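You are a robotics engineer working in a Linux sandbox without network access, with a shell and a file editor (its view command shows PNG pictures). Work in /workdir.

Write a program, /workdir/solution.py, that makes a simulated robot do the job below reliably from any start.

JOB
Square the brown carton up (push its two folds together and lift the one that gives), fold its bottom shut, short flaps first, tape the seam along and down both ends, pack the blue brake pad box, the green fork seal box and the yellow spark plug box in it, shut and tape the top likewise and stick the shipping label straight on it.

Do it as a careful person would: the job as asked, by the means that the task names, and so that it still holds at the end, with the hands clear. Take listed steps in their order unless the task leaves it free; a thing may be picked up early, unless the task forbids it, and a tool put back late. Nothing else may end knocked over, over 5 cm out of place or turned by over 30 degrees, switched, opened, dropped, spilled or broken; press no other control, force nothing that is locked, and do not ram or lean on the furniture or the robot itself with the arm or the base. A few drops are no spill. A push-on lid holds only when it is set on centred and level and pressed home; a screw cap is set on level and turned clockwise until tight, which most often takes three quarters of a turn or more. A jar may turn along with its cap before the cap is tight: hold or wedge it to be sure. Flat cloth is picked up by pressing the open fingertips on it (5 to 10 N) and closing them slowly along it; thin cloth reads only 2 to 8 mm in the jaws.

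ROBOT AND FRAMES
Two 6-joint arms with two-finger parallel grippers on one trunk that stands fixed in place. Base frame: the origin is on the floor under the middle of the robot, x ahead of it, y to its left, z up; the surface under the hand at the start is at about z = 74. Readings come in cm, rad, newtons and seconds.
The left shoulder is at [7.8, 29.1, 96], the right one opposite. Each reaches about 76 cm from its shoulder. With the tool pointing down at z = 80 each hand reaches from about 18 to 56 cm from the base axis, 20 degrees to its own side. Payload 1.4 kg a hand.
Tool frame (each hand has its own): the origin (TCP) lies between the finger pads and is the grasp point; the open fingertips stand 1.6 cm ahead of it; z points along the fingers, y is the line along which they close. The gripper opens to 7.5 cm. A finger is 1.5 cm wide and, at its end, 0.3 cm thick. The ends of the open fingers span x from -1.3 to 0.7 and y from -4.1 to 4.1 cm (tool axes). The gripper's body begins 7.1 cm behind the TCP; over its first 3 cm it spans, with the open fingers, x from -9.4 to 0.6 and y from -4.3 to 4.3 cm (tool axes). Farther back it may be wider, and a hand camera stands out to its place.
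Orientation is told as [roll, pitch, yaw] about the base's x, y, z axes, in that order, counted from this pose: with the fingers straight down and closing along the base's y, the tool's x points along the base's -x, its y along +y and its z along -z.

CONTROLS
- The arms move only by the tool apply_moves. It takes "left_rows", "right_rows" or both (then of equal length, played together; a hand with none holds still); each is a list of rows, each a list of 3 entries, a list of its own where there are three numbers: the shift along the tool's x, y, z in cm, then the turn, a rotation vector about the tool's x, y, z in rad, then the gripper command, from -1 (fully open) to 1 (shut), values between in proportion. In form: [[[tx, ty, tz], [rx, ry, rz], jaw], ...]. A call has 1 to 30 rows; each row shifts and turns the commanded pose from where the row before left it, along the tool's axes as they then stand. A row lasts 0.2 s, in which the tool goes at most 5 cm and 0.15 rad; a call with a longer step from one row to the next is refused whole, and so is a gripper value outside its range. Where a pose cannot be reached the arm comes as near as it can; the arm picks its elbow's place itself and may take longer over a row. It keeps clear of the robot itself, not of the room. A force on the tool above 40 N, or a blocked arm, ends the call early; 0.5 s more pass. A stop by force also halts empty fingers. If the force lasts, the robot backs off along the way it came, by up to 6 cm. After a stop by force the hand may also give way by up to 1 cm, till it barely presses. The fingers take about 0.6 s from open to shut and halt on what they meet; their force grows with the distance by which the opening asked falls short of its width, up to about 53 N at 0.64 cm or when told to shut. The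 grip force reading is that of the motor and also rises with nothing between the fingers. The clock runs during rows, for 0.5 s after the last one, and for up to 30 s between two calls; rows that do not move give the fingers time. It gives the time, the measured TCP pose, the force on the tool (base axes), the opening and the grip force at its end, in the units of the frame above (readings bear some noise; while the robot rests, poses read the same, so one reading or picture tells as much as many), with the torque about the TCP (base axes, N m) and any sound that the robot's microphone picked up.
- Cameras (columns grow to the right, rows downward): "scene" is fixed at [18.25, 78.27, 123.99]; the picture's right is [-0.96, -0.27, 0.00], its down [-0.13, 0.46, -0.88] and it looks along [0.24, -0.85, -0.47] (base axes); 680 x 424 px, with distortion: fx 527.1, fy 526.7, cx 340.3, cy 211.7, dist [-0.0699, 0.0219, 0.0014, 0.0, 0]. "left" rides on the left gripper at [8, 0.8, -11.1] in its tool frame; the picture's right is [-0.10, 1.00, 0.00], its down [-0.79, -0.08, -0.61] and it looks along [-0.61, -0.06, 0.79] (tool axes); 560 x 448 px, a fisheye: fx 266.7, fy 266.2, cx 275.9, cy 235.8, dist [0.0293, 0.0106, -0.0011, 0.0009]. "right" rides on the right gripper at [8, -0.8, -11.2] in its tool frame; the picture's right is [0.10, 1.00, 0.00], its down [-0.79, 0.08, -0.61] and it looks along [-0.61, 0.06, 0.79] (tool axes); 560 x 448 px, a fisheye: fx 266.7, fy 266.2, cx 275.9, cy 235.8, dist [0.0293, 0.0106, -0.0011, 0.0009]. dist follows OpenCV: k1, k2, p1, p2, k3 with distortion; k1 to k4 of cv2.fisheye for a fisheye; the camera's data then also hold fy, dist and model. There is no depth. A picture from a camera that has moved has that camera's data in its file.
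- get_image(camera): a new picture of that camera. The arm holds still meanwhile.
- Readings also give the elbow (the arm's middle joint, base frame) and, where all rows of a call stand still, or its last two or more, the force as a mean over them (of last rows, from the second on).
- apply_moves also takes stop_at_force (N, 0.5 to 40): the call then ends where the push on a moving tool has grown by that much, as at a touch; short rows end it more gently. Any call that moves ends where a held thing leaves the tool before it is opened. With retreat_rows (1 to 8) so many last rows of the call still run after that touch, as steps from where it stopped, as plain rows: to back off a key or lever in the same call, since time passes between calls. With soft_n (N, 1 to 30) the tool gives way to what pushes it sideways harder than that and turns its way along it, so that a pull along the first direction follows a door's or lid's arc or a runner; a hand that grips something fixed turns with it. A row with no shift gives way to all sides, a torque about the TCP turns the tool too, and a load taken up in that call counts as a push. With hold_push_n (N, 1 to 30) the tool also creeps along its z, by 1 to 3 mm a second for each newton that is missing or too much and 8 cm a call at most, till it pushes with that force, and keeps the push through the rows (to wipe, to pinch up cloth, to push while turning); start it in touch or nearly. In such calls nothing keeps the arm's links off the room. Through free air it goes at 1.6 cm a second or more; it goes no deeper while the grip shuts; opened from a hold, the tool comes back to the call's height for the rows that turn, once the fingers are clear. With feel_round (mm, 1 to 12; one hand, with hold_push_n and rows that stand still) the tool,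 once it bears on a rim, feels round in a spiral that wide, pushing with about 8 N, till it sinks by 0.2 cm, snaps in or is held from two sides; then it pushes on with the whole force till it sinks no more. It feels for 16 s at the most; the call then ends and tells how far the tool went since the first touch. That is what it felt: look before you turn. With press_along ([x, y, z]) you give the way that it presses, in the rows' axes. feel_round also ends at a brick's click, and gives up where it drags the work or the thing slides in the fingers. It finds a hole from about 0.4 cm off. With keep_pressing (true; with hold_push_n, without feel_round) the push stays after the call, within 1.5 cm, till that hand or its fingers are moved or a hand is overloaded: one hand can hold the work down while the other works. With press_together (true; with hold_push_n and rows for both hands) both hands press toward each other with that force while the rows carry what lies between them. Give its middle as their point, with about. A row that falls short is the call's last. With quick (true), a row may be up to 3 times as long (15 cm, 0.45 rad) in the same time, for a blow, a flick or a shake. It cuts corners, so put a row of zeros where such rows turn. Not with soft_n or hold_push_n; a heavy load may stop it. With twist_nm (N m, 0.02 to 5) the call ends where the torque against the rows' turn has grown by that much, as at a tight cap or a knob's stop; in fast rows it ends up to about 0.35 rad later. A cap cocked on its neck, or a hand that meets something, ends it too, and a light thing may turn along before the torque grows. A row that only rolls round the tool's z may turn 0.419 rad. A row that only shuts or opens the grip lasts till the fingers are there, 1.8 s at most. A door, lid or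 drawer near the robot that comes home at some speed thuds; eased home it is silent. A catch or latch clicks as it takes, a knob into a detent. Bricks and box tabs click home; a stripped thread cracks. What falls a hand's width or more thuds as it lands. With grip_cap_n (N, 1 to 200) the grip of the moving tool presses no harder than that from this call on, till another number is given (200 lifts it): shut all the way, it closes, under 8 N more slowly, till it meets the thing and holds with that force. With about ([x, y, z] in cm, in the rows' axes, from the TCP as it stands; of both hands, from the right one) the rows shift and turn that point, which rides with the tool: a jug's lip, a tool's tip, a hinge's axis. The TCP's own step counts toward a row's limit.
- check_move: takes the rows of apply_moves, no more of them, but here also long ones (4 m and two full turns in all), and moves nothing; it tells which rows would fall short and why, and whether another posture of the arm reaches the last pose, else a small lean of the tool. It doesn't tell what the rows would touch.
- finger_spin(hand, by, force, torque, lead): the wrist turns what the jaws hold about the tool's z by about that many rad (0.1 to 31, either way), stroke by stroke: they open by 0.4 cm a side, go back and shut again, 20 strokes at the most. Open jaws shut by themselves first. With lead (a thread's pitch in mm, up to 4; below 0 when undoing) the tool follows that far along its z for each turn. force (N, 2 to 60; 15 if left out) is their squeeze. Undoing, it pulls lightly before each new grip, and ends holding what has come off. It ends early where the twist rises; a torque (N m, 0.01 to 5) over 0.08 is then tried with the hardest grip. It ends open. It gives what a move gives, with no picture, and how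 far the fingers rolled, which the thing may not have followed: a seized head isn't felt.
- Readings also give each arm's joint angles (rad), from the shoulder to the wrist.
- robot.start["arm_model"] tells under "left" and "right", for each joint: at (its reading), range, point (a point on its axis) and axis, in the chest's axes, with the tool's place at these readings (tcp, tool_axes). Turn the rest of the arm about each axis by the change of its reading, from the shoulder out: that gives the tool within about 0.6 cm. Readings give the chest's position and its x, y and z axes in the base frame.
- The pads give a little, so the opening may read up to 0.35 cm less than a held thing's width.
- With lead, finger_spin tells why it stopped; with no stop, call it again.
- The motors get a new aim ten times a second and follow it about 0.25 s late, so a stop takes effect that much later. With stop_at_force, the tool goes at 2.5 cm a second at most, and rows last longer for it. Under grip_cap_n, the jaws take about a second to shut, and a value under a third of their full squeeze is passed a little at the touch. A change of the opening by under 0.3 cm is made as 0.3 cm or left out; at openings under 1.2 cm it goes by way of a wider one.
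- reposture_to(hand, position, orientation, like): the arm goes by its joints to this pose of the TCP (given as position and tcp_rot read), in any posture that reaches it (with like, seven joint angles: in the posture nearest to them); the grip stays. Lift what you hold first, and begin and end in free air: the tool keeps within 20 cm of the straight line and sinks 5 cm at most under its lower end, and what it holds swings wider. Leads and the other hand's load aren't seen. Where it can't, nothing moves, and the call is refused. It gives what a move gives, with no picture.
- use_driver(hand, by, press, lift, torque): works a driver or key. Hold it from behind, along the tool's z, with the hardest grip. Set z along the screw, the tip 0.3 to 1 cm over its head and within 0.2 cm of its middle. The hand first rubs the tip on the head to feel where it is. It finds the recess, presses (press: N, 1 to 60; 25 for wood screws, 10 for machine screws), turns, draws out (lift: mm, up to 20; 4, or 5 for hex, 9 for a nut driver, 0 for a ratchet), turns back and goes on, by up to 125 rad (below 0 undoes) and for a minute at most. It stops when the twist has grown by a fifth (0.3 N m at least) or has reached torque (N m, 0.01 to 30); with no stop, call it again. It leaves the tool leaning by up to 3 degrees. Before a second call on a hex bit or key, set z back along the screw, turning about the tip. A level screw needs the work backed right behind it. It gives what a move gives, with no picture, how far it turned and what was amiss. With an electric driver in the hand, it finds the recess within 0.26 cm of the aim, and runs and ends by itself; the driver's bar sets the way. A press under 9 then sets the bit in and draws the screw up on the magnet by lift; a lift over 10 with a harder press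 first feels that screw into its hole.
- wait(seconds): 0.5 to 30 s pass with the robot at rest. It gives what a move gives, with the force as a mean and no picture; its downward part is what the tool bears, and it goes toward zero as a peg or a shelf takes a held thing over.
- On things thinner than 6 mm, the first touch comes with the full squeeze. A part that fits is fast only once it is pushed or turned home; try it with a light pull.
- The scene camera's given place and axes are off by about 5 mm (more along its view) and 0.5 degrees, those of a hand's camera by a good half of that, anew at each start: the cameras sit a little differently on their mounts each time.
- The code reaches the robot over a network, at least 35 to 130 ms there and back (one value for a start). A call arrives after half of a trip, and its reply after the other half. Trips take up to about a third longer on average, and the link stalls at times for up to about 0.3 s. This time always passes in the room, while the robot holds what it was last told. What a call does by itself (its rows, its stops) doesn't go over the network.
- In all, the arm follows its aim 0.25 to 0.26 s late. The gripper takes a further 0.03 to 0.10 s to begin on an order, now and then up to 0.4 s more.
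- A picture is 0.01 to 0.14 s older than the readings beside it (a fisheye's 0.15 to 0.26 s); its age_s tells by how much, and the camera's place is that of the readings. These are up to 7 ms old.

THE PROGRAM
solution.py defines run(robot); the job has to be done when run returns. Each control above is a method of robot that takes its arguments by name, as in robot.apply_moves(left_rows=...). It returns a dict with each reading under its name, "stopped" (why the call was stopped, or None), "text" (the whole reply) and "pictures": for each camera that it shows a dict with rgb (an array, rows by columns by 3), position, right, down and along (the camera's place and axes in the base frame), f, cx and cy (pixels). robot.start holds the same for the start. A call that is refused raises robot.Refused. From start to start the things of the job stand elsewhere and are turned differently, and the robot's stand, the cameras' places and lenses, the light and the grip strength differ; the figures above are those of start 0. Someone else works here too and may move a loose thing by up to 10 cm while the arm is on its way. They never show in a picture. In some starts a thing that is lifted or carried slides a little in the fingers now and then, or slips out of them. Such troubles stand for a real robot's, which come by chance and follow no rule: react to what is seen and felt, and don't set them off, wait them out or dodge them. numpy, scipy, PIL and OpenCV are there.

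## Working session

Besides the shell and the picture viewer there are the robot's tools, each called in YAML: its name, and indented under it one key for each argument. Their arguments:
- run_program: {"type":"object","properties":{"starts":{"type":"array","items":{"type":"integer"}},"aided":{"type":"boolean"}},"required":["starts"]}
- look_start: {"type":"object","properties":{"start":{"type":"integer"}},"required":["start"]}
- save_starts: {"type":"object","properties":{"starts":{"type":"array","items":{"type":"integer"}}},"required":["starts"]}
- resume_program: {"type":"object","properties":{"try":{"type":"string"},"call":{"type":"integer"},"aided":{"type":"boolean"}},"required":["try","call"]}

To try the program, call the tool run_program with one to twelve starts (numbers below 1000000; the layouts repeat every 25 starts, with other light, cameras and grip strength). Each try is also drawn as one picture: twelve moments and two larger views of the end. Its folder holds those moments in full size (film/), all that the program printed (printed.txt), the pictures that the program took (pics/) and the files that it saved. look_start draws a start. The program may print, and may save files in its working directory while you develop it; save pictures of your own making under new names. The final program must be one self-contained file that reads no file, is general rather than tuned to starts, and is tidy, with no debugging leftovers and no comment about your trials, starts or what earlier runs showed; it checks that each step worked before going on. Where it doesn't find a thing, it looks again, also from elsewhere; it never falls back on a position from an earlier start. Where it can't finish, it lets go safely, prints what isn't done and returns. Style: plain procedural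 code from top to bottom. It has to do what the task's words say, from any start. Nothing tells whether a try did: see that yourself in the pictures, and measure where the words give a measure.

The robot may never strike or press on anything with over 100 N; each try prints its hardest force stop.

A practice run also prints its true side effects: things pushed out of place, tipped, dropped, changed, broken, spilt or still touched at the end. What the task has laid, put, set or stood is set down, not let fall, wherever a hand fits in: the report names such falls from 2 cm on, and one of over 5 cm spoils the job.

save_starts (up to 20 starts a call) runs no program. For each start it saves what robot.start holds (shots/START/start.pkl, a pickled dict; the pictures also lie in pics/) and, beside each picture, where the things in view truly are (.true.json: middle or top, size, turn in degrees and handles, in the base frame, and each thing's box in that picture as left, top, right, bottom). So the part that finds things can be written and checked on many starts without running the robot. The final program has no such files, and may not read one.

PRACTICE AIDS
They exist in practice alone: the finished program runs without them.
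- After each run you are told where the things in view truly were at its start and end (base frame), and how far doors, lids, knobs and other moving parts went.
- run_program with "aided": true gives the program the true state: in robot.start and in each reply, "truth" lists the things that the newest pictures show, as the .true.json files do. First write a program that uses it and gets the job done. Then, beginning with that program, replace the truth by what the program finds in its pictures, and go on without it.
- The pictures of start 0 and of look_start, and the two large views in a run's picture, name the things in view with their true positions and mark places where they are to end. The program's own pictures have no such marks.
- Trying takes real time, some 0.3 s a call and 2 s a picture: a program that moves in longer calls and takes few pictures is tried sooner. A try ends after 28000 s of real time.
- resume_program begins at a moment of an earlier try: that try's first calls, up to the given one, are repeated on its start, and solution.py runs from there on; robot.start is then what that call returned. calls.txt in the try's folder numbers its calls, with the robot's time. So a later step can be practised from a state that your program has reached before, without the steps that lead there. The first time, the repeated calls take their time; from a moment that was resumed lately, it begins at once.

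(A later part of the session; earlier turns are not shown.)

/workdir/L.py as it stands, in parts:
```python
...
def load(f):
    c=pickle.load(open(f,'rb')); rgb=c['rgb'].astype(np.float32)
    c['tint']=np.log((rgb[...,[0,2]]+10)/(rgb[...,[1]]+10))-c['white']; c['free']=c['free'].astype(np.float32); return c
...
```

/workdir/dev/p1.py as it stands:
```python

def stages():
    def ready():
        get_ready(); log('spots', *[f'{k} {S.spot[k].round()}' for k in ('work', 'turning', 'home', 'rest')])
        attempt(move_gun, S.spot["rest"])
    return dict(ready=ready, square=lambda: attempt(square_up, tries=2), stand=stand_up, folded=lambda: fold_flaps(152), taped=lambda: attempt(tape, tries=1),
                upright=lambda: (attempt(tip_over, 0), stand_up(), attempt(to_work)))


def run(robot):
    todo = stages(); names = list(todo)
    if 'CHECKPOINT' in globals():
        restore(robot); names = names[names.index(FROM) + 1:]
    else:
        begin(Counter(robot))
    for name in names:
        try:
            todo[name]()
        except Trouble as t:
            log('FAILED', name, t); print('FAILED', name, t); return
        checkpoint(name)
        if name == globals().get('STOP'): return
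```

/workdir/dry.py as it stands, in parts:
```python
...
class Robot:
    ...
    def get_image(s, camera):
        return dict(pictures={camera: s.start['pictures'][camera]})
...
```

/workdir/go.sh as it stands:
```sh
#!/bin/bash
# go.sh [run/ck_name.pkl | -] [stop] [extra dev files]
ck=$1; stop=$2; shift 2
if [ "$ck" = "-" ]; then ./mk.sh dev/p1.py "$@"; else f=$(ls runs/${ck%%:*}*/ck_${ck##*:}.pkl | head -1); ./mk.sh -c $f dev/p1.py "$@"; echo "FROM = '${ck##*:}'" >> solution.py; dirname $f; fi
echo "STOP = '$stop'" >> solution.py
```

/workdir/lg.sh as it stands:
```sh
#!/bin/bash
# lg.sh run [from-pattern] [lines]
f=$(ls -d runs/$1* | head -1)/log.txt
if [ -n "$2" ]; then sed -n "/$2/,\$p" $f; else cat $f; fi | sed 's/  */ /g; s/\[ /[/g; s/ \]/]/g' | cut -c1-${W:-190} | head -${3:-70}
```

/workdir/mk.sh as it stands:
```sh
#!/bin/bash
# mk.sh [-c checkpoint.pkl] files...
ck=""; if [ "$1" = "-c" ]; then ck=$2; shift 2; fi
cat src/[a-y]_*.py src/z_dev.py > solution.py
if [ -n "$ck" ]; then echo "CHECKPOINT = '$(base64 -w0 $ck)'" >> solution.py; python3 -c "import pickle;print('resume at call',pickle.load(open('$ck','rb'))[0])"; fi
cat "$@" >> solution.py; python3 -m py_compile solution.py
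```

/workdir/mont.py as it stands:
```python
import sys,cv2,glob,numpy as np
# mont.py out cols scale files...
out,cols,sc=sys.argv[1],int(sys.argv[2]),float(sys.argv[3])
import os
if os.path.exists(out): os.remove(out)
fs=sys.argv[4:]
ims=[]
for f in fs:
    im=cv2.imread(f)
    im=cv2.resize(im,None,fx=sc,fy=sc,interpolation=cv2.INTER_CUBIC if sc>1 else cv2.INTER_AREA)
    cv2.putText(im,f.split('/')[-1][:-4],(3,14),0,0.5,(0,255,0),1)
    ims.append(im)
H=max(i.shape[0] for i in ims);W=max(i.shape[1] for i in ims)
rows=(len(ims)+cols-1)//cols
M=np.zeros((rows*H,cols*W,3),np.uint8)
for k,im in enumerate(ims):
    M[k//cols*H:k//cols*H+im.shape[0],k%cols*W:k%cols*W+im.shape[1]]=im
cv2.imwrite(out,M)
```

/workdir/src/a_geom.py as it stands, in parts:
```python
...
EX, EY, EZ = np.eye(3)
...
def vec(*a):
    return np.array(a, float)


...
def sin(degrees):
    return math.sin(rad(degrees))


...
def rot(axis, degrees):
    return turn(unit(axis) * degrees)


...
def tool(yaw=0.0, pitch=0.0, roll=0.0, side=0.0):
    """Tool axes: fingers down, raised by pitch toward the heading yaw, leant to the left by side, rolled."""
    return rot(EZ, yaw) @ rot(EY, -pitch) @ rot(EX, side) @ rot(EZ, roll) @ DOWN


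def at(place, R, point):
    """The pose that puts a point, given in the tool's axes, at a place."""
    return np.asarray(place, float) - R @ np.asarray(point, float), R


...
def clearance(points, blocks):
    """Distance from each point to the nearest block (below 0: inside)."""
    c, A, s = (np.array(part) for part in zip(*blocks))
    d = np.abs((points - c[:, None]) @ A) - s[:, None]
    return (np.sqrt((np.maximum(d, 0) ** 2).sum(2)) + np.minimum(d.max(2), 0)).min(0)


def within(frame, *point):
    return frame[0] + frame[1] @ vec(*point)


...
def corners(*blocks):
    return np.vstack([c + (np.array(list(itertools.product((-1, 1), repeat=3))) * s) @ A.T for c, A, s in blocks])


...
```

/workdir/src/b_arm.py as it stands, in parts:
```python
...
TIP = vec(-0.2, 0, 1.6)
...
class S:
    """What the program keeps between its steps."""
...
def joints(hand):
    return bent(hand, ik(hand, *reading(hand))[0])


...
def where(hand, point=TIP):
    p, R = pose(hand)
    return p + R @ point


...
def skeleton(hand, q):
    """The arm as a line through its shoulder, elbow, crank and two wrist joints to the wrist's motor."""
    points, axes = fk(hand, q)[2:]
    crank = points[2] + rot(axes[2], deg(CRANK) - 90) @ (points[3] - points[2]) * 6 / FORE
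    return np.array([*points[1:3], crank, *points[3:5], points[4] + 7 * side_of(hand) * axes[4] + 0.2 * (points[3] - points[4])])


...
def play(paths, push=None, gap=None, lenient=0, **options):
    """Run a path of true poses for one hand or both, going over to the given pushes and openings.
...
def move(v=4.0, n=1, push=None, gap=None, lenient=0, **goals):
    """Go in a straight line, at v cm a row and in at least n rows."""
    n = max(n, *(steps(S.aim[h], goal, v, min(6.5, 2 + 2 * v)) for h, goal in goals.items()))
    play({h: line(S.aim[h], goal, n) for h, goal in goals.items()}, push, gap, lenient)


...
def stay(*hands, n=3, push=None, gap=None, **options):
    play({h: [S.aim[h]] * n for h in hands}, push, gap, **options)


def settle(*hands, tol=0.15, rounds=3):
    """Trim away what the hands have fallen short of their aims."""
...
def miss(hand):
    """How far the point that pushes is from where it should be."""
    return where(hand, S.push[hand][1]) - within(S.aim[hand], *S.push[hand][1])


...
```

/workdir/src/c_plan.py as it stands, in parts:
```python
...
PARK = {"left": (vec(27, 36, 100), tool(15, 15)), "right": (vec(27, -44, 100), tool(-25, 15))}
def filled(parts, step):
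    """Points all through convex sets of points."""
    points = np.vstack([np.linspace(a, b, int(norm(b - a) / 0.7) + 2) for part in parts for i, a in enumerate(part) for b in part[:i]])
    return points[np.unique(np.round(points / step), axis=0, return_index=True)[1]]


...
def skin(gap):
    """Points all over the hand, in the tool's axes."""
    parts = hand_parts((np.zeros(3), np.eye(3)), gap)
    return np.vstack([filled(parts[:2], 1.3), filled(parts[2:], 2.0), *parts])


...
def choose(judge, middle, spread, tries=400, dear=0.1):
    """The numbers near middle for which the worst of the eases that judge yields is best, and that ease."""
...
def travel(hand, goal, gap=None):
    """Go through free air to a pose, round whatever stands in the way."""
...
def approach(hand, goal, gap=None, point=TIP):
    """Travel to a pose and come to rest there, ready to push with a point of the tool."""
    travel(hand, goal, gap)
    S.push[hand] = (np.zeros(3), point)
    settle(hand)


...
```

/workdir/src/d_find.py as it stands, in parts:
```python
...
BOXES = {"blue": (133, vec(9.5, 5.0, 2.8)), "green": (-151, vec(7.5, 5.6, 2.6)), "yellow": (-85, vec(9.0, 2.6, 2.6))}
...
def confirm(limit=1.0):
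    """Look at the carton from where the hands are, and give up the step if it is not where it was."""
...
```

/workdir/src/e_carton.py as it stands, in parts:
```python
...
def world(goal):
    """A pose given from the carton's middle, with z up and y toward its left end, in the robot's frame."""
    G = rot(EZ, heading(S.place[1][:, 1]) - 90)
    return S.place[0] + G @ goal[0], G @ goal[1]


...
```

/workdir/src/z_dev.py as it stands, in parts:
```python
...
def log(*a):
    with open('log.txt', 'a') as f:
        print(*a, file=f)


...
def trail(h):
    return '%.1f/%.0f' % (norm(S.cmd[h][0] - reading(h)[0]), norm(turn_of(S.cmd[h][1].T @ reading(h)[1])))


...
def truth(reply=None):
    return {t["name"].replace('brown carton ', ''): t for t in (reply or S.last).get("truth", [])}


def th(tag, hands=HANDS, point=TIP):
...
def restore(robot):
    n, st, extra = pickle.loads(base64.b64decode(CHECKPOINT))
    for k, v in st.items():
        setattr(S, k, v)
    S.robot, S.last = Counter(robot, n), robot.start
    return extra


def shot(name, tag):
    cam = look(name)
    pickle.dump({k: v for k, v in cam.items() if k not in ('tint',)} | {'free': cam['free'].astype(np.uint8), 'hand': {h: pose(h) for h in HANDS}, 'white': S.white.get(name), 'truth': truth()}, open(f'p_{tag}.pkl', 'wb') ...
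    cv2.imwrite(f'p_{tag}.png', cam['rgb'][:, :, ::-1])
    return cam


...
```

```bash
cd /workdir && cat > /tmp/q.py <<'E'
exec(open('L.py').read())
np.set_printoptions(precision=1,suppress=True)
n,st,_=pickle.load(open(glob.glob('runs/086*/ck_upright.pkl')[0],'rb'))
for k,v in st.items(): setattr(S,k,v)
FLOOR=-4.45
print(S.place[0])
walls=[b for b in S.room['carton']]; walls=walls[::3]+walls[2::3]
def frame(x,high):
    s=np.interp(high,(3.4,6),(1,0))
    return world((vec(x[0]*s,x[1],FLOOR+high),rot(EY,x[2]*s)@rot(EZ,-90+x[5]*s)))
def grip(f,x): return at(within(f,x[4],0,1+0.8*abs(sin(x[3]))),f[1]@tool(0,x[3]),TIP)
def blk(name,x):
    f=frame(x*(1,1,0,1,1,1),0); s=BOXES[name][1]; return within(f,0,0,s[2]/2),f[1],s/2
def parts(X,order=('blue','green','yellow')):
    X=X.reshape(3,6); others=[]
    for name,x in zip(order,X):
        s=BOXES[name][1]; pts=filled([corners(blk(name,x))],1.0)
        yield (s[0]/2-1.3-abs(x[4]))/0.5
        yield (12-abs(x[2]))/3
        yield clearance(pts,walls+others).min()/1.0
        for high in (0,3.4,7):
            g=grip(frame(x,high),x); P=g[0]+skin(round(s[1]+0.8,1))@g[1].T
            yield clearance(P,walls+others).min()/1.0
        others.append(blk(name,x))
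for mid in ([1.9,-3.5,0,10,0,0, 1.9,5.3,0,-15,2,0, -3.3,0,-8,-5,0,0],[2.5,-4,6,5,-2,0, 2.5,5.3,6,-15,2,0, -2.5,0,-5,-5,0,0],[-2.5,-4,-6,5,-2,0, 2.5,5.3,6,-15,2,0, -3.5,4,-9,-15,2,0],[2.5,-4,6,5,-2,0, -2.5,5.3,-6,-15,2,0, -3.5,-3,-9,0,-2,0]):
    x,w=choose(lambda X:(v/2 for v in parts(X)),mid,[0.7,1,3,5,1,3]*3,1500,0.01)
    print(round(2*w,2)); print(x.reshape(3,6)); print(np.array(list(parts(x))).reshape(3,-1))
E
time OMP_NUM_THREADS=1 python3 /tmp/q.py
```

```text
[ 46.  -23.1  79.3]
-0.05
[[  1.6  -4.1  -0.    3.6  -0.1  -3.6]
 [  2.    5.5  -4.  -14.7   2.4  -0.2]
 [ -2.7  -1.5  -5.   -6.7   0.5  -3.9]]
[[ 6.8  4.   2.  -0.  -0.   0.1]
 [ 0.2  2.7  0.9  0.3  0.3  1.7]
 [ 5.5  2.3  0.3 -0.1 -0.1  0.3]]
-0.1
[[  1.8  -3.5   8.1  -1.3  -2.4  -2.5]
 [  1.6   5.3   3.9 -16.5   2.1  -0.3]
 [ -2.7  -0.5  -6.3  -4.3  -0.4   1. ]]
[[ 2.   1.3  2.6 -0.1 -0.1  0.5]
 [ 0.8  2.7  0.2 -0.1 -0.1  1.7]
 [ 5.6  1.9  0.2 -0.1 -0.1  1. ]]
-0.14
[[ -2.2  -5.4  -5.4  -1.6  -2.1  -0.8]
 [  2.2   4.6   5.6  -8.9   2.    1.3]
 [ -2.8   4.4  -9.6 -18.2   2.4   1.1]]
[[ 2.7  2.2  0.8 -0.1 -0.1 -0.1]
 [ 0.9  2.1  1.5 -0.1 -0.1  1.7]
 [ 1.7  0.8  0.5 -0.1 -0.1  0.5]]
-0.08
[[  3.6  -3.    1.4   0.1  -2.3  -1.9]
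 [ -2.2   5.   -6.5 -23.    1.7  -1.4]
 [ -2.7  -4.3  -5.7  -1.   -2.9   3. ]]
[[ 2.2  3.5  1.2 -0.1 -0.1  1.1]
 [ 1.5  1.8  0.7 -0.1 -0.1  1.2]
 [ 0.6  2.1  0.9 -0.1 -0.1  0.2]]
real	0m9.725s
user	0m9.604s
sys	0m0.049s
```

```bash
cd /workdir && cat > dev/e40.py <<'E'

def run(robot):
    restore(robot)
    pose_at = lambda a, b, high, p: world(at(vec(a, b, -4.45 + 1 + high), tool(-90, p), TIP))
    def centre():
        S.robot.get_image(camera='scene'); stay('right', n=1)
        T = truth(); w = [np.array(T[k]['centre']) for k in T if k in ('brown carton', 'back wall')]
        return (w[0] + w[1]) / 2 if len(w) == 2 else None
    travel('left', PARK['left'])
    approach('right', pose_at(0, -0.5, 19, 0), 3.4)
    c0 = centre(); mine0 = S.place[0].copy(); G = world((np.zeros(3), np.eye(3)))[1]
    shot('right', 'top')
    move(v=1, right=pose_at(0, -0.5, 0, 0)); settle('right'); th('in', ['right']); shot('right', 'in')
    def probe(tag, a, b, p, gap, home):
        move(v=0.5, right=pose_at(*home, 0, p), gap=dict(right=gap))
        before = centre()
        move(v=0.3, right=pose_at(a, b, 0, p), lenient=1)
        c = centre(); T = truth()
        tip = G.T @ (where('right') - (mine0 + c - c0))
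        log(tag, 'pitch', p, 'gap', gap, 'moved', G.T @ (c - before), 'tip in carton', tip, T['brown carton']['yaw'], [round(t['now']) for k, t in T.items() if 'top flap' in k])
        move(v=0.5, right=pose_at(*home, 0, p))
        S.place = (mine0 + c - c0, S.place[1])
    for gap in (3.4, 6.4):
        probe('far', 4, -0.5, 0, gap, (0, -0.5)); probe('near', -4, -0.5, 0, gap, (0, -0.5))
    probe('left', 0, 2.5, 0, 3.4, (0, -0.5)); probe('right', 0, -3.5, 0, 3.4, (0, -0.5))
    probe('left', 0, 5, -15, 3.4, (0, 2.5)); probe('right', 0, -0.5, -15, 3.4, (0, 2.5))
    move(v=1, right=pose_at(0, -0.5, 0, 0))
    probe('left', 0, -0.5, 10, 3.4, (0, -2.8)); probe('right', 0, -5, 10, 3.4, (0, -2.8))
E
./go.sh 086:upright x dev/e40.py
```

```text
resume at call 529
runs/086_start1
```

resume_program:
  try: "086_start1"
  call: 529
  aided: true

```text
start 1: the program ran to its end; ended at 1064 s after 81 calls; force stops 0; side effects: pc carton left top is still touched; picture: runs/087_start1/film.png
truly, at the start (base frame, cm): brown carton middle [48.0, -12.0, 74.2], turned -90.0 degrees; blue brake pad box middle [46.6, 25.2, 75.8], turned -9.0 degrees; brown carton inside top [43.5, -12.0, 81.8], turned -90.0 degrees; green fork seal box middle [43.9, 10.5, 75.7], turned -10.0 degrees; yellow spark plug box middle [45.8, 17.7, 75.7], turned -8.0 degrees; shipping label middle [59.9, 13.0, 81.5], turned -90.0 degrees; brown carton left bottom flap middle [39.5, -8.5, 74.8], turned to 0.0 degrees (shut 90.0, open 0.0); brown carton front bottom flap middle [39.1, -12.0, 74.2], turned to 0.0 degrees (shut 90.0, open 0.0); brown carton left wall middle [48.0, -8.5, 74.8], turned to 2.0 degrees (shut 90.0, open 0.0); brown carton back bottom flap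 middle [39.1, -27.0, 75.1], turned to 0.0 degrees (shut 90.0, open 0.0); brown carton right bottom flap middle [39.5, -30.5, 74.4], turned to -0.0 degrees (shut 90.0, open 0.0); brown carton back wall middle [48.0, -27.0, 75.1], turned to 178.0 degrees (shut 90.0, open 0.0); brown carton left top flap middle [56.5, -8.5, 74.8], turned to 0.0 degrees (shut 90.0, open 0.0); brown carton front top flap middle [56.9, -12.0, 74.2], turned to 0.0 degrees (shut 90.0, open 0.0); brown carton right wall middle [48.0, -30.5, 74.4], turned to 2.0 degrees (shut 90.0, open 0.0); brown carton back top flap middle [56.9, -27.0, 75.1], turned to 0.0 degrees (shut 90.0, open 0.0)
truly, at the end (base frame, cm): brown carton middle [61.6, -18.4, 79.2], turned -58.0 degrees; blue brake pad box middle [46.6, 25.2, 75.8], turned -9.0 degrees; brown carton inside top [55.1, -22.4, 74.8], turned -58.0 degrees; green fork seal box middle [43.9, 10.5, 75.7], turned -10.0 degrees; shipping label middle [59.9, 13.0, 81.5], turned -90.0 degrees; brown carton front bottom flap middle [58.4, -20.4, 74.2], turned to 90.1 degrees (shut 90.0, open 0.0); brown carton back bottom flap middle [52.0, -24.8, 74.2], turned to 89.8 degrees (shut 90.0, open 0.0); brown carton right bottom flap middle [59.0, -28.9, 74.6], turned to 89.9 degrees (shut 90.0, open 0.0); brown carton back wall middle [48.8, -26.8, 79.3], turned to 91.4 degrees (shut 90.0, open 0.0); brown carton left bottom flap middle [51.3, -16.3, 74.6], turned to 90.2 degrees (shut 90.0, open 0.0); brown carton right wall middle [61.1, -32.1, 79.3], turned to 88.6 degrees (shut 90.0, open 0.0); brown carton left wall middle [49.2, -13.1, 79.3], turned to 88.6 degrees (shut 90.0, open 0.0); brown carton front top flap middle [61.7, -18.3, 88.1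], turned to -1.4 degrees (shut 90.0, open 0.0); brown carton back top flap middle [48.8, -26.8, 88.2], turned to 0.6 degrees (shut 90.0, open 0.0); brown carton right top flap middle [61.2, -32.1, 87.8], turned to -1.4 degrees (shut 90.0, open 0.0); brown carton left top flap middle [49.2, -13.0, 87.8], turned to -1.4 degrees (shut 90.0, open 0.0)
truly, parts that move: brown carton left bottom flap turns from 90 (shut) to 0 (open) degrees: 0 at the start, 0 to 94.2 on the way, 90.2 at the end; brown carton front bottom flap turns from 90 (shut) to 0 (open) degrees: 0 at the start, 0 to 90.3 on the way, 90.1 at the end; brown carton left wall turns from 90 (shut) to 0 (open) degrees: 2 at the start, 2 to 88.6 on the way, 88.6 at the end; brown carton back bottom flap turns from 90 (shut) to 0 (open) degrees: 0 at the start, 0 to 90.4 on the way, 89.8 at the end; brown carton right bottom flap turns from 90 (shut) to 0 (open) degrees: -0 at the start, -0 to 93.3 on the way, 89.9 at the end; brown carton back wall turns from 90 (shut) to 0 (open) degrees: 178 at the start, 91.4 to 178 on the way, 91.4 at the end; brown carton left top flap turns from 90 (shut) to 0 (open) degrees: 0 at the start, -1.6 to 0 on the way, -1.4 at the end; brown carton front top flap turns from 90 (shut) to 0 (open) degrees: 0 at the start, -1.5 to 2.1 on the way, -1.4 at the end
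```

```bash
cd /workdir && W=190 ./lg.sh 087; cat runs/087*/printed.txt | tail -5; python3 mont.py /tmp/m.png 2 1 runs/087*/p_top.png runs/087*/p_in.png
```

```text
 !! 538 ['0.6/1', '3.0/6'] the right forearm leant on something, up to 5 N
in #538 [52.3, -17.9, 79.2] -54.0 89 bb=90 fb=90 lb=91 rb=91 bt=1 rt=2 lw=89 R[47. -23.5 75.9] e[0.8 0. 0.1] F[0 -1 1] g3.5 d3.0/6
 !! 540 ['0.6/1', '3.0/6'] the right forearm leant on something, up to 6 N
 !! 542 ['0.6/1', '3.0/6'] the right forearm leant on something, up to 6 N
 !! 543 ['0.5/1', '1.0/2'] the right forearm leant on something, up to 5 N
far pitch 0 gap 3.4 moved [1.25 0.01 1.4] tip in carton [2.68 -0.61 -4.97] -54.0 [0, 1, 1, 0]
near pitch 0 gap 3.4 moved [-0.14 -0.02 0.] tip in carton [-3.26 -0.85 -2.06] -58.0 [1, 1, 1, 0]
 !! 554 ['0.5/1', '1.9/3'] the right forearm leant on something, up to 4 N
 !! 556 ['0.5/1', '1.9/3'] the right forearm leant on something, up to 4 N
 !! 557 ['0.4/1', '1.0/2'] the right forearm leant on something, up to 4 N
far pitch 0 gap 6.4 moved [2.27 -0.63 0.] tip in carton [1.8 0.08 -3.28] -52.0 [0, 1, 0, 1]
near pitch 0 gap 6.4 moved [-1.6 -0.06 0.] tip in carton [-1.82 -0.4 -3.43] -54.0 [1, 1, 1, 0]
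left pitch 0 gap 3.4 moved [0.05 1.58 0.] tip in carton [-0.03 0.58 -3.25] -52.0 [1, 1, -1, 1]
right pitch 0 gap 3.4 moved [0.02 -2.5 0.] tip in carton [-0.9 -1.69 -3.24] -55.0 [1, 1, 1, -1]
 !! 582 ['0.3/1', '3.5/8'] the right forearm leant on something, up to 5 N
 !! 584 ['0.3/1', '3.5/8'] the right forearm leant on something, up to 5 N
 !! 585 ['0.3/1', '2.0/5'] the right forearm leant on something, up to 7 N
 !! 587 ['0.3/1', '2.0/5'] the right forearm leant on something, up to 4 N
left pitch -15 gap 3.4 moved [0.47 1.64 -2.05] tip in carton [0.87 3.13 -2.54] -58.0 [-1, -1, 1, 1]
 !! 588 ['0.3/1', '1.0/2'] the right forearm leant on something, up to 4 N
right pitch -15 gap 3.4 moved [1.02 -1.56 0.] tip in carton [-2.96 4.11 -2.62] -66.0 [1, -1, -2, -2]
left pitch 10 gap 3.4 moved [-0.06 1.1 0.05] tip in carton [-1.18 -1.29 -3.67] -61.0 [1, -2, -1, -2]
right pitch 10 gap 3.4 moved [-0.26 -1.11 0.] tip in carton [0.36 -2.99 -3.25] -58.0 [-2, -1, 1, -1]
```

View /tmp/m.png

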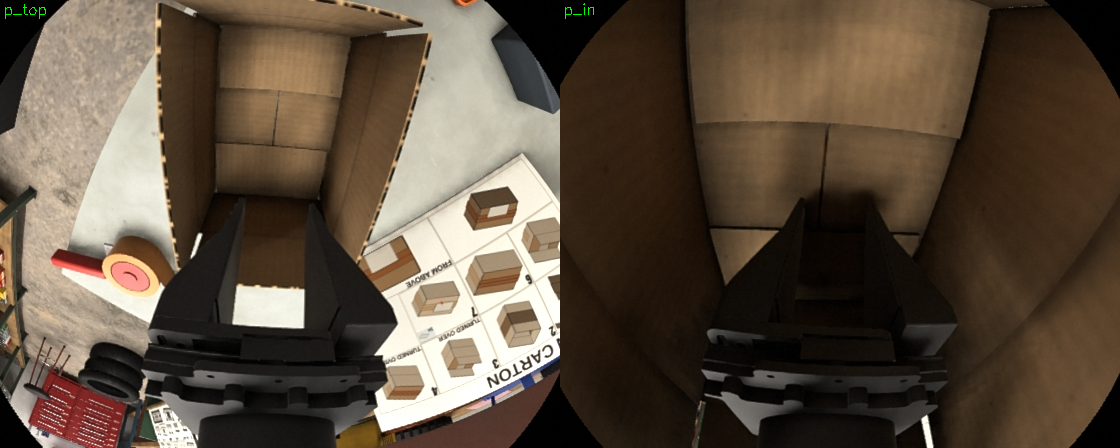

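```bash
cd /workdir && cat > dev/e40.py <<'E'

def run(robot):
    restore(robot)
    def pose_at(x, high):
        share = np.interp(high, (5, 9), (1, 0))
        return world(at(vec(x[0] * share, x[1], -4.45 + high), rot(EY, -x[2] * share) @ tool(-90, x[3]), TIP))
    travel('left', PARK['left'])
    for x, gap in (((3.0, -1.3, 13, 3), 5.8), ((2.7, 2.2, 13, -15), 6.4), ((-2.0, 0.3, 0, -6), 3.4), ((-1.8, 0.3, 4, -6), 3.4)):
        approach('right', pose_at(x, 20), gap)
        confirm(5)
        settle('right')
        play(dict(right=[pose_at(x, h) for h in np.arange(19, 3.9, -1)])); settle('right')
        for high in (4, 3.2, 2.6, 2.0, 1.4):
            move(v=0.5, n=2, right=pose_at(x, high)); settle('right', rounds=1)
            T = truth(); G = world((np.zeros(3), np.eye(3)))[1]
            log(x, high, G.T @ miss('right'), T.get('brown carton', {}).get('centre'), T.get('brown carton', {}).get('yaw'), trail('right'), 'motor', G.T @ (skeleton('right', joints('right'))[-1] - S.place[0]))
            if 'leant' in S.last['text']: break
        play(dict(right=[pose_at(x, h) for h in np.arange(3, 20.1, 1)]))
E
./go.sh 086:upright x dev/e40.py
```

```text
resume at call 529
runs/086_start1
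```

resume_program:
  try: "086_start1"
  call: 529
  aided: true

```text
start 1: the program crashed; ended at 993 s after 16 calls; force stops 0; side effects: none; picture: runs/088_start1/film.png
truly, at the start (base frame, cm): brown carton middle [48.0, -12.0, 74.2], turned -90.0 degrees; blue brake pad box middle [46.6, 25.2, 75.8], turned -9.0 degrees; brown carton inside top [43.5, -12.0, 81.8], turned -90.0 degrees; green fork seal box middle [43.9, 10.5, 75.7], turned -10.0 degrees; yellow spark plug box middle [45.8, 17.7, 75.7], turned -8.0 degrees; shipping label middle [59.9, 13.0, 81.5], turned -90.0 degrees; brown carton left bottom flap middle [39.5, -8.5, 74.8], turned to 0.0 degrees (shut 90.0, open 0.0); brown carton front bottom flap middle [39.1, -12.0, 74.2], turned to 0.0 degrees (shut 90.0, open 0.0); brown carton left wall middle [48.0, -8.5, 74.8], turned to 2.0 degrees (shut 90.0, open 0.0); brown carton back bottom flap middle [39.1, -27.0, 75.1], turned to 0.0 degrees (shut 90.0, open 0.0); brown carton right bottom flap middle [39.5, -30.5, 74.4], turned to -0.0 degrees (shut 90.0, open 0.0); brown carton back wall middle [48.0, -27.0, 75.1], turned to 178.0 degrees (shut 90.0, open 0.0); brown carton left top flap middle [56.5, -8.5, 74.8], turned to 0.0 degrees (shut 90.0, open 0.0); brown carton front top flap middle [56.9, -12.0, 74.2], turned to 0.0 degrees (shut 90.0, open 0.0); brown carton right wall middle [48.0, -30.5, 74.4], turned to 2.0 degrees (shut 90.0, open 0.0); brown carton back top flap middle [56.9, -27.0, 75.1], turned to 0.0 degrees (shut 90.0, open 0.0)
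truly, at the end (base frame, cm): brown carton middle [52.3, -17.9, 79.2], turned -54.0 degrees; blue brake pad box middle [46.6, 25.2, 75.8], turned -9.0 degrees; brown carton inside top [46.0, -22.4, 74.8], turned -54.0 degrees; green fork seal box middle [43.9, 10.5, 75.7], turned -10.0 degrees; yellow spark plug box middle [45.8, 17.7, 75.7], turned -8.0 degrees; shipping label middle [59.9, 13.0, 81.5], turned -90.0 degrees; brown carton back top flap middle [40.1, -27.2, 88.1], turned to 0.7 degrees (shut 90.0, open 0.0); brown carton front top flap middle [52.2, -18.0, 88.1], turned to 0.6 degrees (shut 90.0, open 0.0); brown carton right top flap middle [52.7, -31.6, 87.7], turned to 1.0 degrees (shut 90.0, open 0.0); brown carton left top flap middle [39.6, -13.5, 87.7], turned to -0.0 degrees (shut 90.0, open 0.0); brown carton back wall middle [40.0, -27.2, 79.2], turned to 91.4 degrees (shut 90.0, open 0.0); brown carton right wall middle [52.7, -31.7, 79.2], turned to 88.6 degrees (shut 90.0, open 0.0); brown carton left wall middle [39.6, -13.5, 79.2], turned to 88.6 degrees (shut 90.0, open 0.0); brown carton back bottom flap middle [43.1, -25.0, 74.2], turned to 90.3 degrees (shut 90.0, open 0.0); brown carton front bottom flap middle [49.2, -20.2, 74.2], turned to 90.3 degrees (shut 90.0, open 0.0); brown carton right bottom flap middle [50.4, -28.6, 74.6], turned to 90.7 degrees (shut 90.0, open 0.0)
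truly, parts that move: brown carton left bottom flap turns from 90 (shut) to 0 (open) degrees: 0 at the start, 0 to 91.2 on the way, 91.2 at the end; brown carton front bottom flap turns from 90 (shut) to 0 (open) degrees: 0 at the start, 0 to 90.3 on the way, 90.3 at the end; brown carton left wall turns from 90 (shut) to 0 (open) degrees: 2 at the start, 2 to 88.6 on the way, 88.6 at the end; brown carton back bottom flap turns from 90 (shut) to 0 (open) degrees: 0 at the start, 0 to 90.3 on the way, 90.3 at the end; brown carton right bottom flap turns from 90 (shut) to 0 (open) degrees: -0 at the start, -0 to 90.7 on the way, 90.7 at the end; brown carton back wall turns from 90 (shut) to 0 (open) degrees: 178 at the start, 91.4 to 178 on the way, 91.4 at the end; brown carton left top flap turns from 90 (shut) to 0 (open) degrees: 0 at the start, 0 to 0 on the way, -0 at the end; brown carton front top flap turns from 90 (shut) to 0 (open) degrees: 0 at the start, 0 to 0.6 on the way, 0.6 at the end
Traceback (most recent call last):
  File "solution.py", line 1970, in run
    approach('right', pose_at(x, 20), gap)
    ~~~~~~~~^^^^^^^^^^^^^^^^^^^^^^^^^^^^^^
  File "solution.py", line 621, in approach
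    travel(hand, goal, gap)
    ~~~~~~^^^^^^^^^^^^^^^^^
  File "solution.py", line 581, in travel
    raise Trouble(f"a place is out of the {hand} hand's reach")
<run_path>.Trouble: a place is out of the right hand's reach
```

```bash
cd /workdir && W=190 ./lg.sh 088; cat runs/088*/printed.txt | tail -5
```

```text
carton [-0.19 -0.12 -0.94 88.01] [0.87 0.96 0.3] [0.97 0.97] err [-0.36 -0.71 0.07] spread 0.05 sq 88.6
(3.0, -1.3, 13, 3) 4 [0.09 -0.07 -0.02] [52.3, -17.9, 79.2] -54.0 1.1/1 motor [4.53 -8.24 19.98]
(3.0, -1.3, 13, 3) 3.2 [0.07 -0.02 0.05] [52.3, -17.9, 79.2] -54.0 1.1/1 motor [4.5 -8.19 19.25]
(3.0, -1.3, 13, 3) 2.6 [0.05 -0.03 -0.03] [52.3, -17.9, 79.2] -54.0 1.4/3 motor [4.45 -8.22 18.56]
(3.0, -1.3, 13, 3) 2.0 [0.36 -0.18 -0.01] [52.3, -17.9, 79.2] -54.0 1.9/3 motor [4.67 -8.31 18.]
(3.0, -1.3, 13, 3) 1.4 [-0.02 0.01 -0.16] [52.3, -17.9, 79.2] -54.0 0.9/1 motor [4.43 -8.23 17.2]
REACH right [0.03 0.76 0.93 1.61 1.34 1.02] [44.64 -21.66 96.42]
    travel(hand, goal, gap)
    ~~~~~~^^^^^^^^^^^^^^^^^
  File "solution.py", line 581, in travel
    raise Trouble(f"a place is out of the {hand} hand's reach")
<run_path>.Trouble: a place is out of the right hand's reach
```

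```bash
cd /workdir && python3 - <<'E'
s=open('dev/e40.py').read()
s=s.replace("vec(x[0] * share, x[1], -4.45 + high), rot(EY, -x[2] * share)","vec(1.8 + (x[0] - 1.8) * share, x[1], -4.45 + high), rot(EY, -13 - (x[2] - 13) * share)")
s=s.replace("(5, 9)","(5, 10)").replace("((3.0, -1.3, 13, 3), 5.8), ","")
open('dev/e40.py','w').write(s)
E
./go.sh 086:upright x dev/e40.py
```

```text
resume at call 529
runs/086_start1
```

resume_program:
  try: "086_start1"
  call: 529
  aided: true

```text
start 1: the program ran to its end; ended at 1037 s after 52 calls; force stops 0; side effects: none; picture: runs/089_start1/film.png
truly, at the start (base frame, cm): brown carton middle [48.0, -12.0, 74.2], turned -90.0 degrees; blue brake pad box middle [46.6, 25.2, 75.8], turned -9.0 degrees; brown carton inside top [43.5, -12.0, 81.8], turned -90.0 degrees; green fork seal box middle [43.9, 10.5, 75.7], turned -10.0 degrees; yellow spark plug box middle [45.8, 17.7, 75.7], turned -8.0 degrees; shipping label middle [59.9, 13.0, 81.5], turned -90.0 degrees; brown carton left bottom flap middle [39.5, -8.5, 74.8], turned to 0.0 degrees (shut 90.0, open 0.0); brown carton front bottom flap middle [39.1, -12.0, 74.2], turned to 0.0 degrees (shut 90.0, open 0.0); brown carton left wall middle [48.0, -8.5, 74.8], turned to 2.0 degrees (shut 90.0, open 0.0); brown carton back bottom flap middle [39.1, -27.0, 75.1], turned to 0.0 degrees (shut 90.0, open 0.0); brown carton right bottom flap middle [39.5, -30.5, 74.4], turned to -0.0 degrees (shut 90.0, open 0.0); brown carton back wall middle [48.0, -27.0, 75.1], turned to 178.0 degrees (shut 90.0, open 0.0); brown carton left top flap middle [56.5, -8.5, 74.8], turned to 0.0 degrees (shut 90.0, open 0.0); brown carton front top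 flap middle [56.9, -12.0, 74.2], turned to 0.0 degrees (shut 90.0, open 0.0); brown carton right wall middle [48.0, -30.5, 74.4], turned to 2.0 degrees (shut 90.0, open 0.0); brown carton back top flap middle [56.9, -27.0, 75.1], turned to 0.0 degrees (shut 90.0, open 0.0)
truly, at the end (base frame, cm): brown carton middle [52.8, -17.7, 79.2], turned -56.0 degrees; blue brake pad box middle [46.6, 25.2, 75.8], turned -9.0 degrees; brown carton inside top [46.4, -22.0, 74.8], turned -56.0 degrees; green fork seal box middle [43.9, 10.5, 75.7], turned -10.0 degrees; yellow spark plug box middle [45.8, 17.7, 75.7], turned -8.0 degrees; shipping label middle [59.9, 13.0, 81.5], turned -90.0 degrees; brown carton front top flap middle [52.7, -17.7, 88.1], turned to 0.6 degrees (shut 90.0, open 0.0); brown carton back top flap middle [40.3, -26.6, 88.1], turned to 0.7 degrees (shut 90.0, open 0.0); brown carton left top flap middle [40.2, -12.9, 87.7], turned to -0.0 degrees (shut 90.0, open 0.0); brown carton right top flap middle [52.9, -31.5, 87.7], turned to -1.1 degrees (shut 90.0, open 0.0); brown carton back wall middle [40.2, -26.7, 79.2], turned to 91.4 degrees (shut 90.0, open 0.0); brown carton left wall middle [40.2, -12.9, 79.2], turned to 88.6 degrees (shut 90.0, open 0.0); brown carton right wall middle [52.8, -31.4, 79.2], turned to 88.6 degrees (shut 90.0, open 0.0); brown carton front bottom flap middle [49.6, -19.9, 74.2], turned to 90.2 degrees (shut 90.0, open 0.0); brown carton back bottom flap middle [43.4, -24.5, 74.2], turned to 90.2 degrees (shut 90.0, open 0.0); brown carton left bottom flap middle [42.4, -16.0, 74.6], turned to 91.1 degrees (shut 90.0, open 0.0)
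truly, parts that move: brown carton left bottom flap turns from 90 (shut) to 0 (open) degrees: 0 at the start, 0 to 91.2 on the way, 91.1 at the end; brown carton front bottom flap turns from 90 (shut) to 0 (open) degrees: 0 at the start, 0 to 90.3 on the way, 90.2 at the end; brown carton left wall turns from 90 (shut) to 0 (open) degrees: 2 at the start, 2 to 88.6 on the way, 88.6 at the end; brown carton back bottom flap turns from 90 (shut) to 0 (open) degrees: 0 at the start, 0 to 90.3 on the way, 90.2 at the end; brown carton right bottom flap turns from 90 (shut) to 0 (open) degrees: -0 at the start, -0 to 90.7 on the way, 90.6 at the end; brown carton back wall turns from 90 (shut) to 0 (open) degrees: 178 at the start, 91.4 to 178 on the way, 91.4 at the end; brown carton left top flap turns from 90 (shut) to 0 (open) degrees: 0 at the start, 0 to 0 on the way, -0 at the end; brown carton front top flap turns from 90 (shut) to 0 (open) degrees: 0 at the start, 0 to 0.6 on the way, 0.6 at the end
```

```bash
cd /workdir && W=190 ./lg.sh 089; cat runs/089*/printed.txt | tail -2
```

```text
carton [0.13 0.1 -1.02 87.97] [0.93 0.36 0.74] [0.98 0.96] err [-0.04 -0.5 0.07] spread 0.06 sq 88.6
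(2.7, 2.2, 13, -15) 4 [-0.01 0.02 -0.06] [52.3, -17.9, 79.2] -54.0 1.1/2 motor [4.88 -10.61 16.83]
(2.7, 2.2, 13, -15) 3.2 [-0.06 0.08 -0.01] [52.3, -17.9, 79.2] -54.0 1.1/2 motor [4.82 -10.59 16.06]
(2.7, 2.2, 13, -15) 2.6 [0.2 -0.1 0.25] [52.3, -17.9, 79.2] -54.0 1.0/2 motor [4.94 -10.64 15.82]
 !! 541 ['0.5/1', '2.7/3'] the right forearm leant on something, up to 5 N
(2.7, 2.2, 13, -15) 2.0 [0.56 -0.28 0.66] [52.8, -17.7, 79.3] -56.0 2.7/3 motor [5.09 -10.68 15.74]
 !! 542 ['0.5/1', '1.5/2'] the right forearm leant on something, up to 6 N
carton [0.4 0.44 -1.65 88.06] [0.86 0.38 0.59] [0.95 0.96] err [0.04 -0.46 0.07] spread 0.06 sq 88.6
(-2.0, 0.3, 0, -6) 4 [-0.04 0.04 -0.1] [52.8, -17.7, 79.2] -56.0 1.6/2 motor [4.24 -9.71 17.67]
(-2.0, 0.3, 0, -6) 3.2 [0.13 -0.11 -0.15] [52.8, -17.7, 79.2] -56.0 0.6/1 motor [4.23 -9.79 16.91]
(-2.0, 0.3, 0, -6) 2.6 [0.14 -0.1 -0.09] [52.8, -17.7, 79.2] -56.0 0.7/1 motor [4.23 -9.8 16.36]
(-2.0, 0.3, 0, -6) 2.0 [0.1 -0.08 0.02] [52.8, -17.7, 79.2] -56.0 1.2/2 motor [4.1 -9.69 15.94]
(-2.0, 0.3, 0, -6) 1.4 [0.71 -0.52 0.26] [52.9, -17.7, 79.3] -56.0 1.5/3 motor [4.37 -9.92 15.78]
carton [0.02 -0.02 0.22 87.98] [0.9 0.38 0.61] [0.95 0.96] err [0.04 -0.48 0.07] spread 0.07 sq 88.6
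(-1.8, 0.3, 4, -6) 4 [-0.01 0.01 0.08] [52.8, -17.7, 79.2] -56.0 1.1/1 motor [3.1 -9.67 18.31]
(-1.8, 0.3, 4, -6) 3.2 [-0.09 -0.14 -0.07] [52.8, -17.7, 79.2] -56.0 0.8/1 motor [2.94 -9.86 17.35]
(-1.8, 0.3, 4, -6) 2.6 [-0.08 0.04 -0.29] [52.8, -17.7, 79.2] -56.0 0.9/1 motor [2.99 -9.75 16.49]
(-1.8, 0.3, 4, -6) 2.0 [-0.06 0.11 -0.16] [52.8, -17.7, 79.2] -56.0 0.6/1 motor [3.02 -9.71 15.99]
(-1.8, 0.3, 4, -6) 1.4 [0.36 -0.25 0.03] [52.8, -17.7, 79.2] -56.0 1.6/3 motor [3.08 -9.84 15.77]
```

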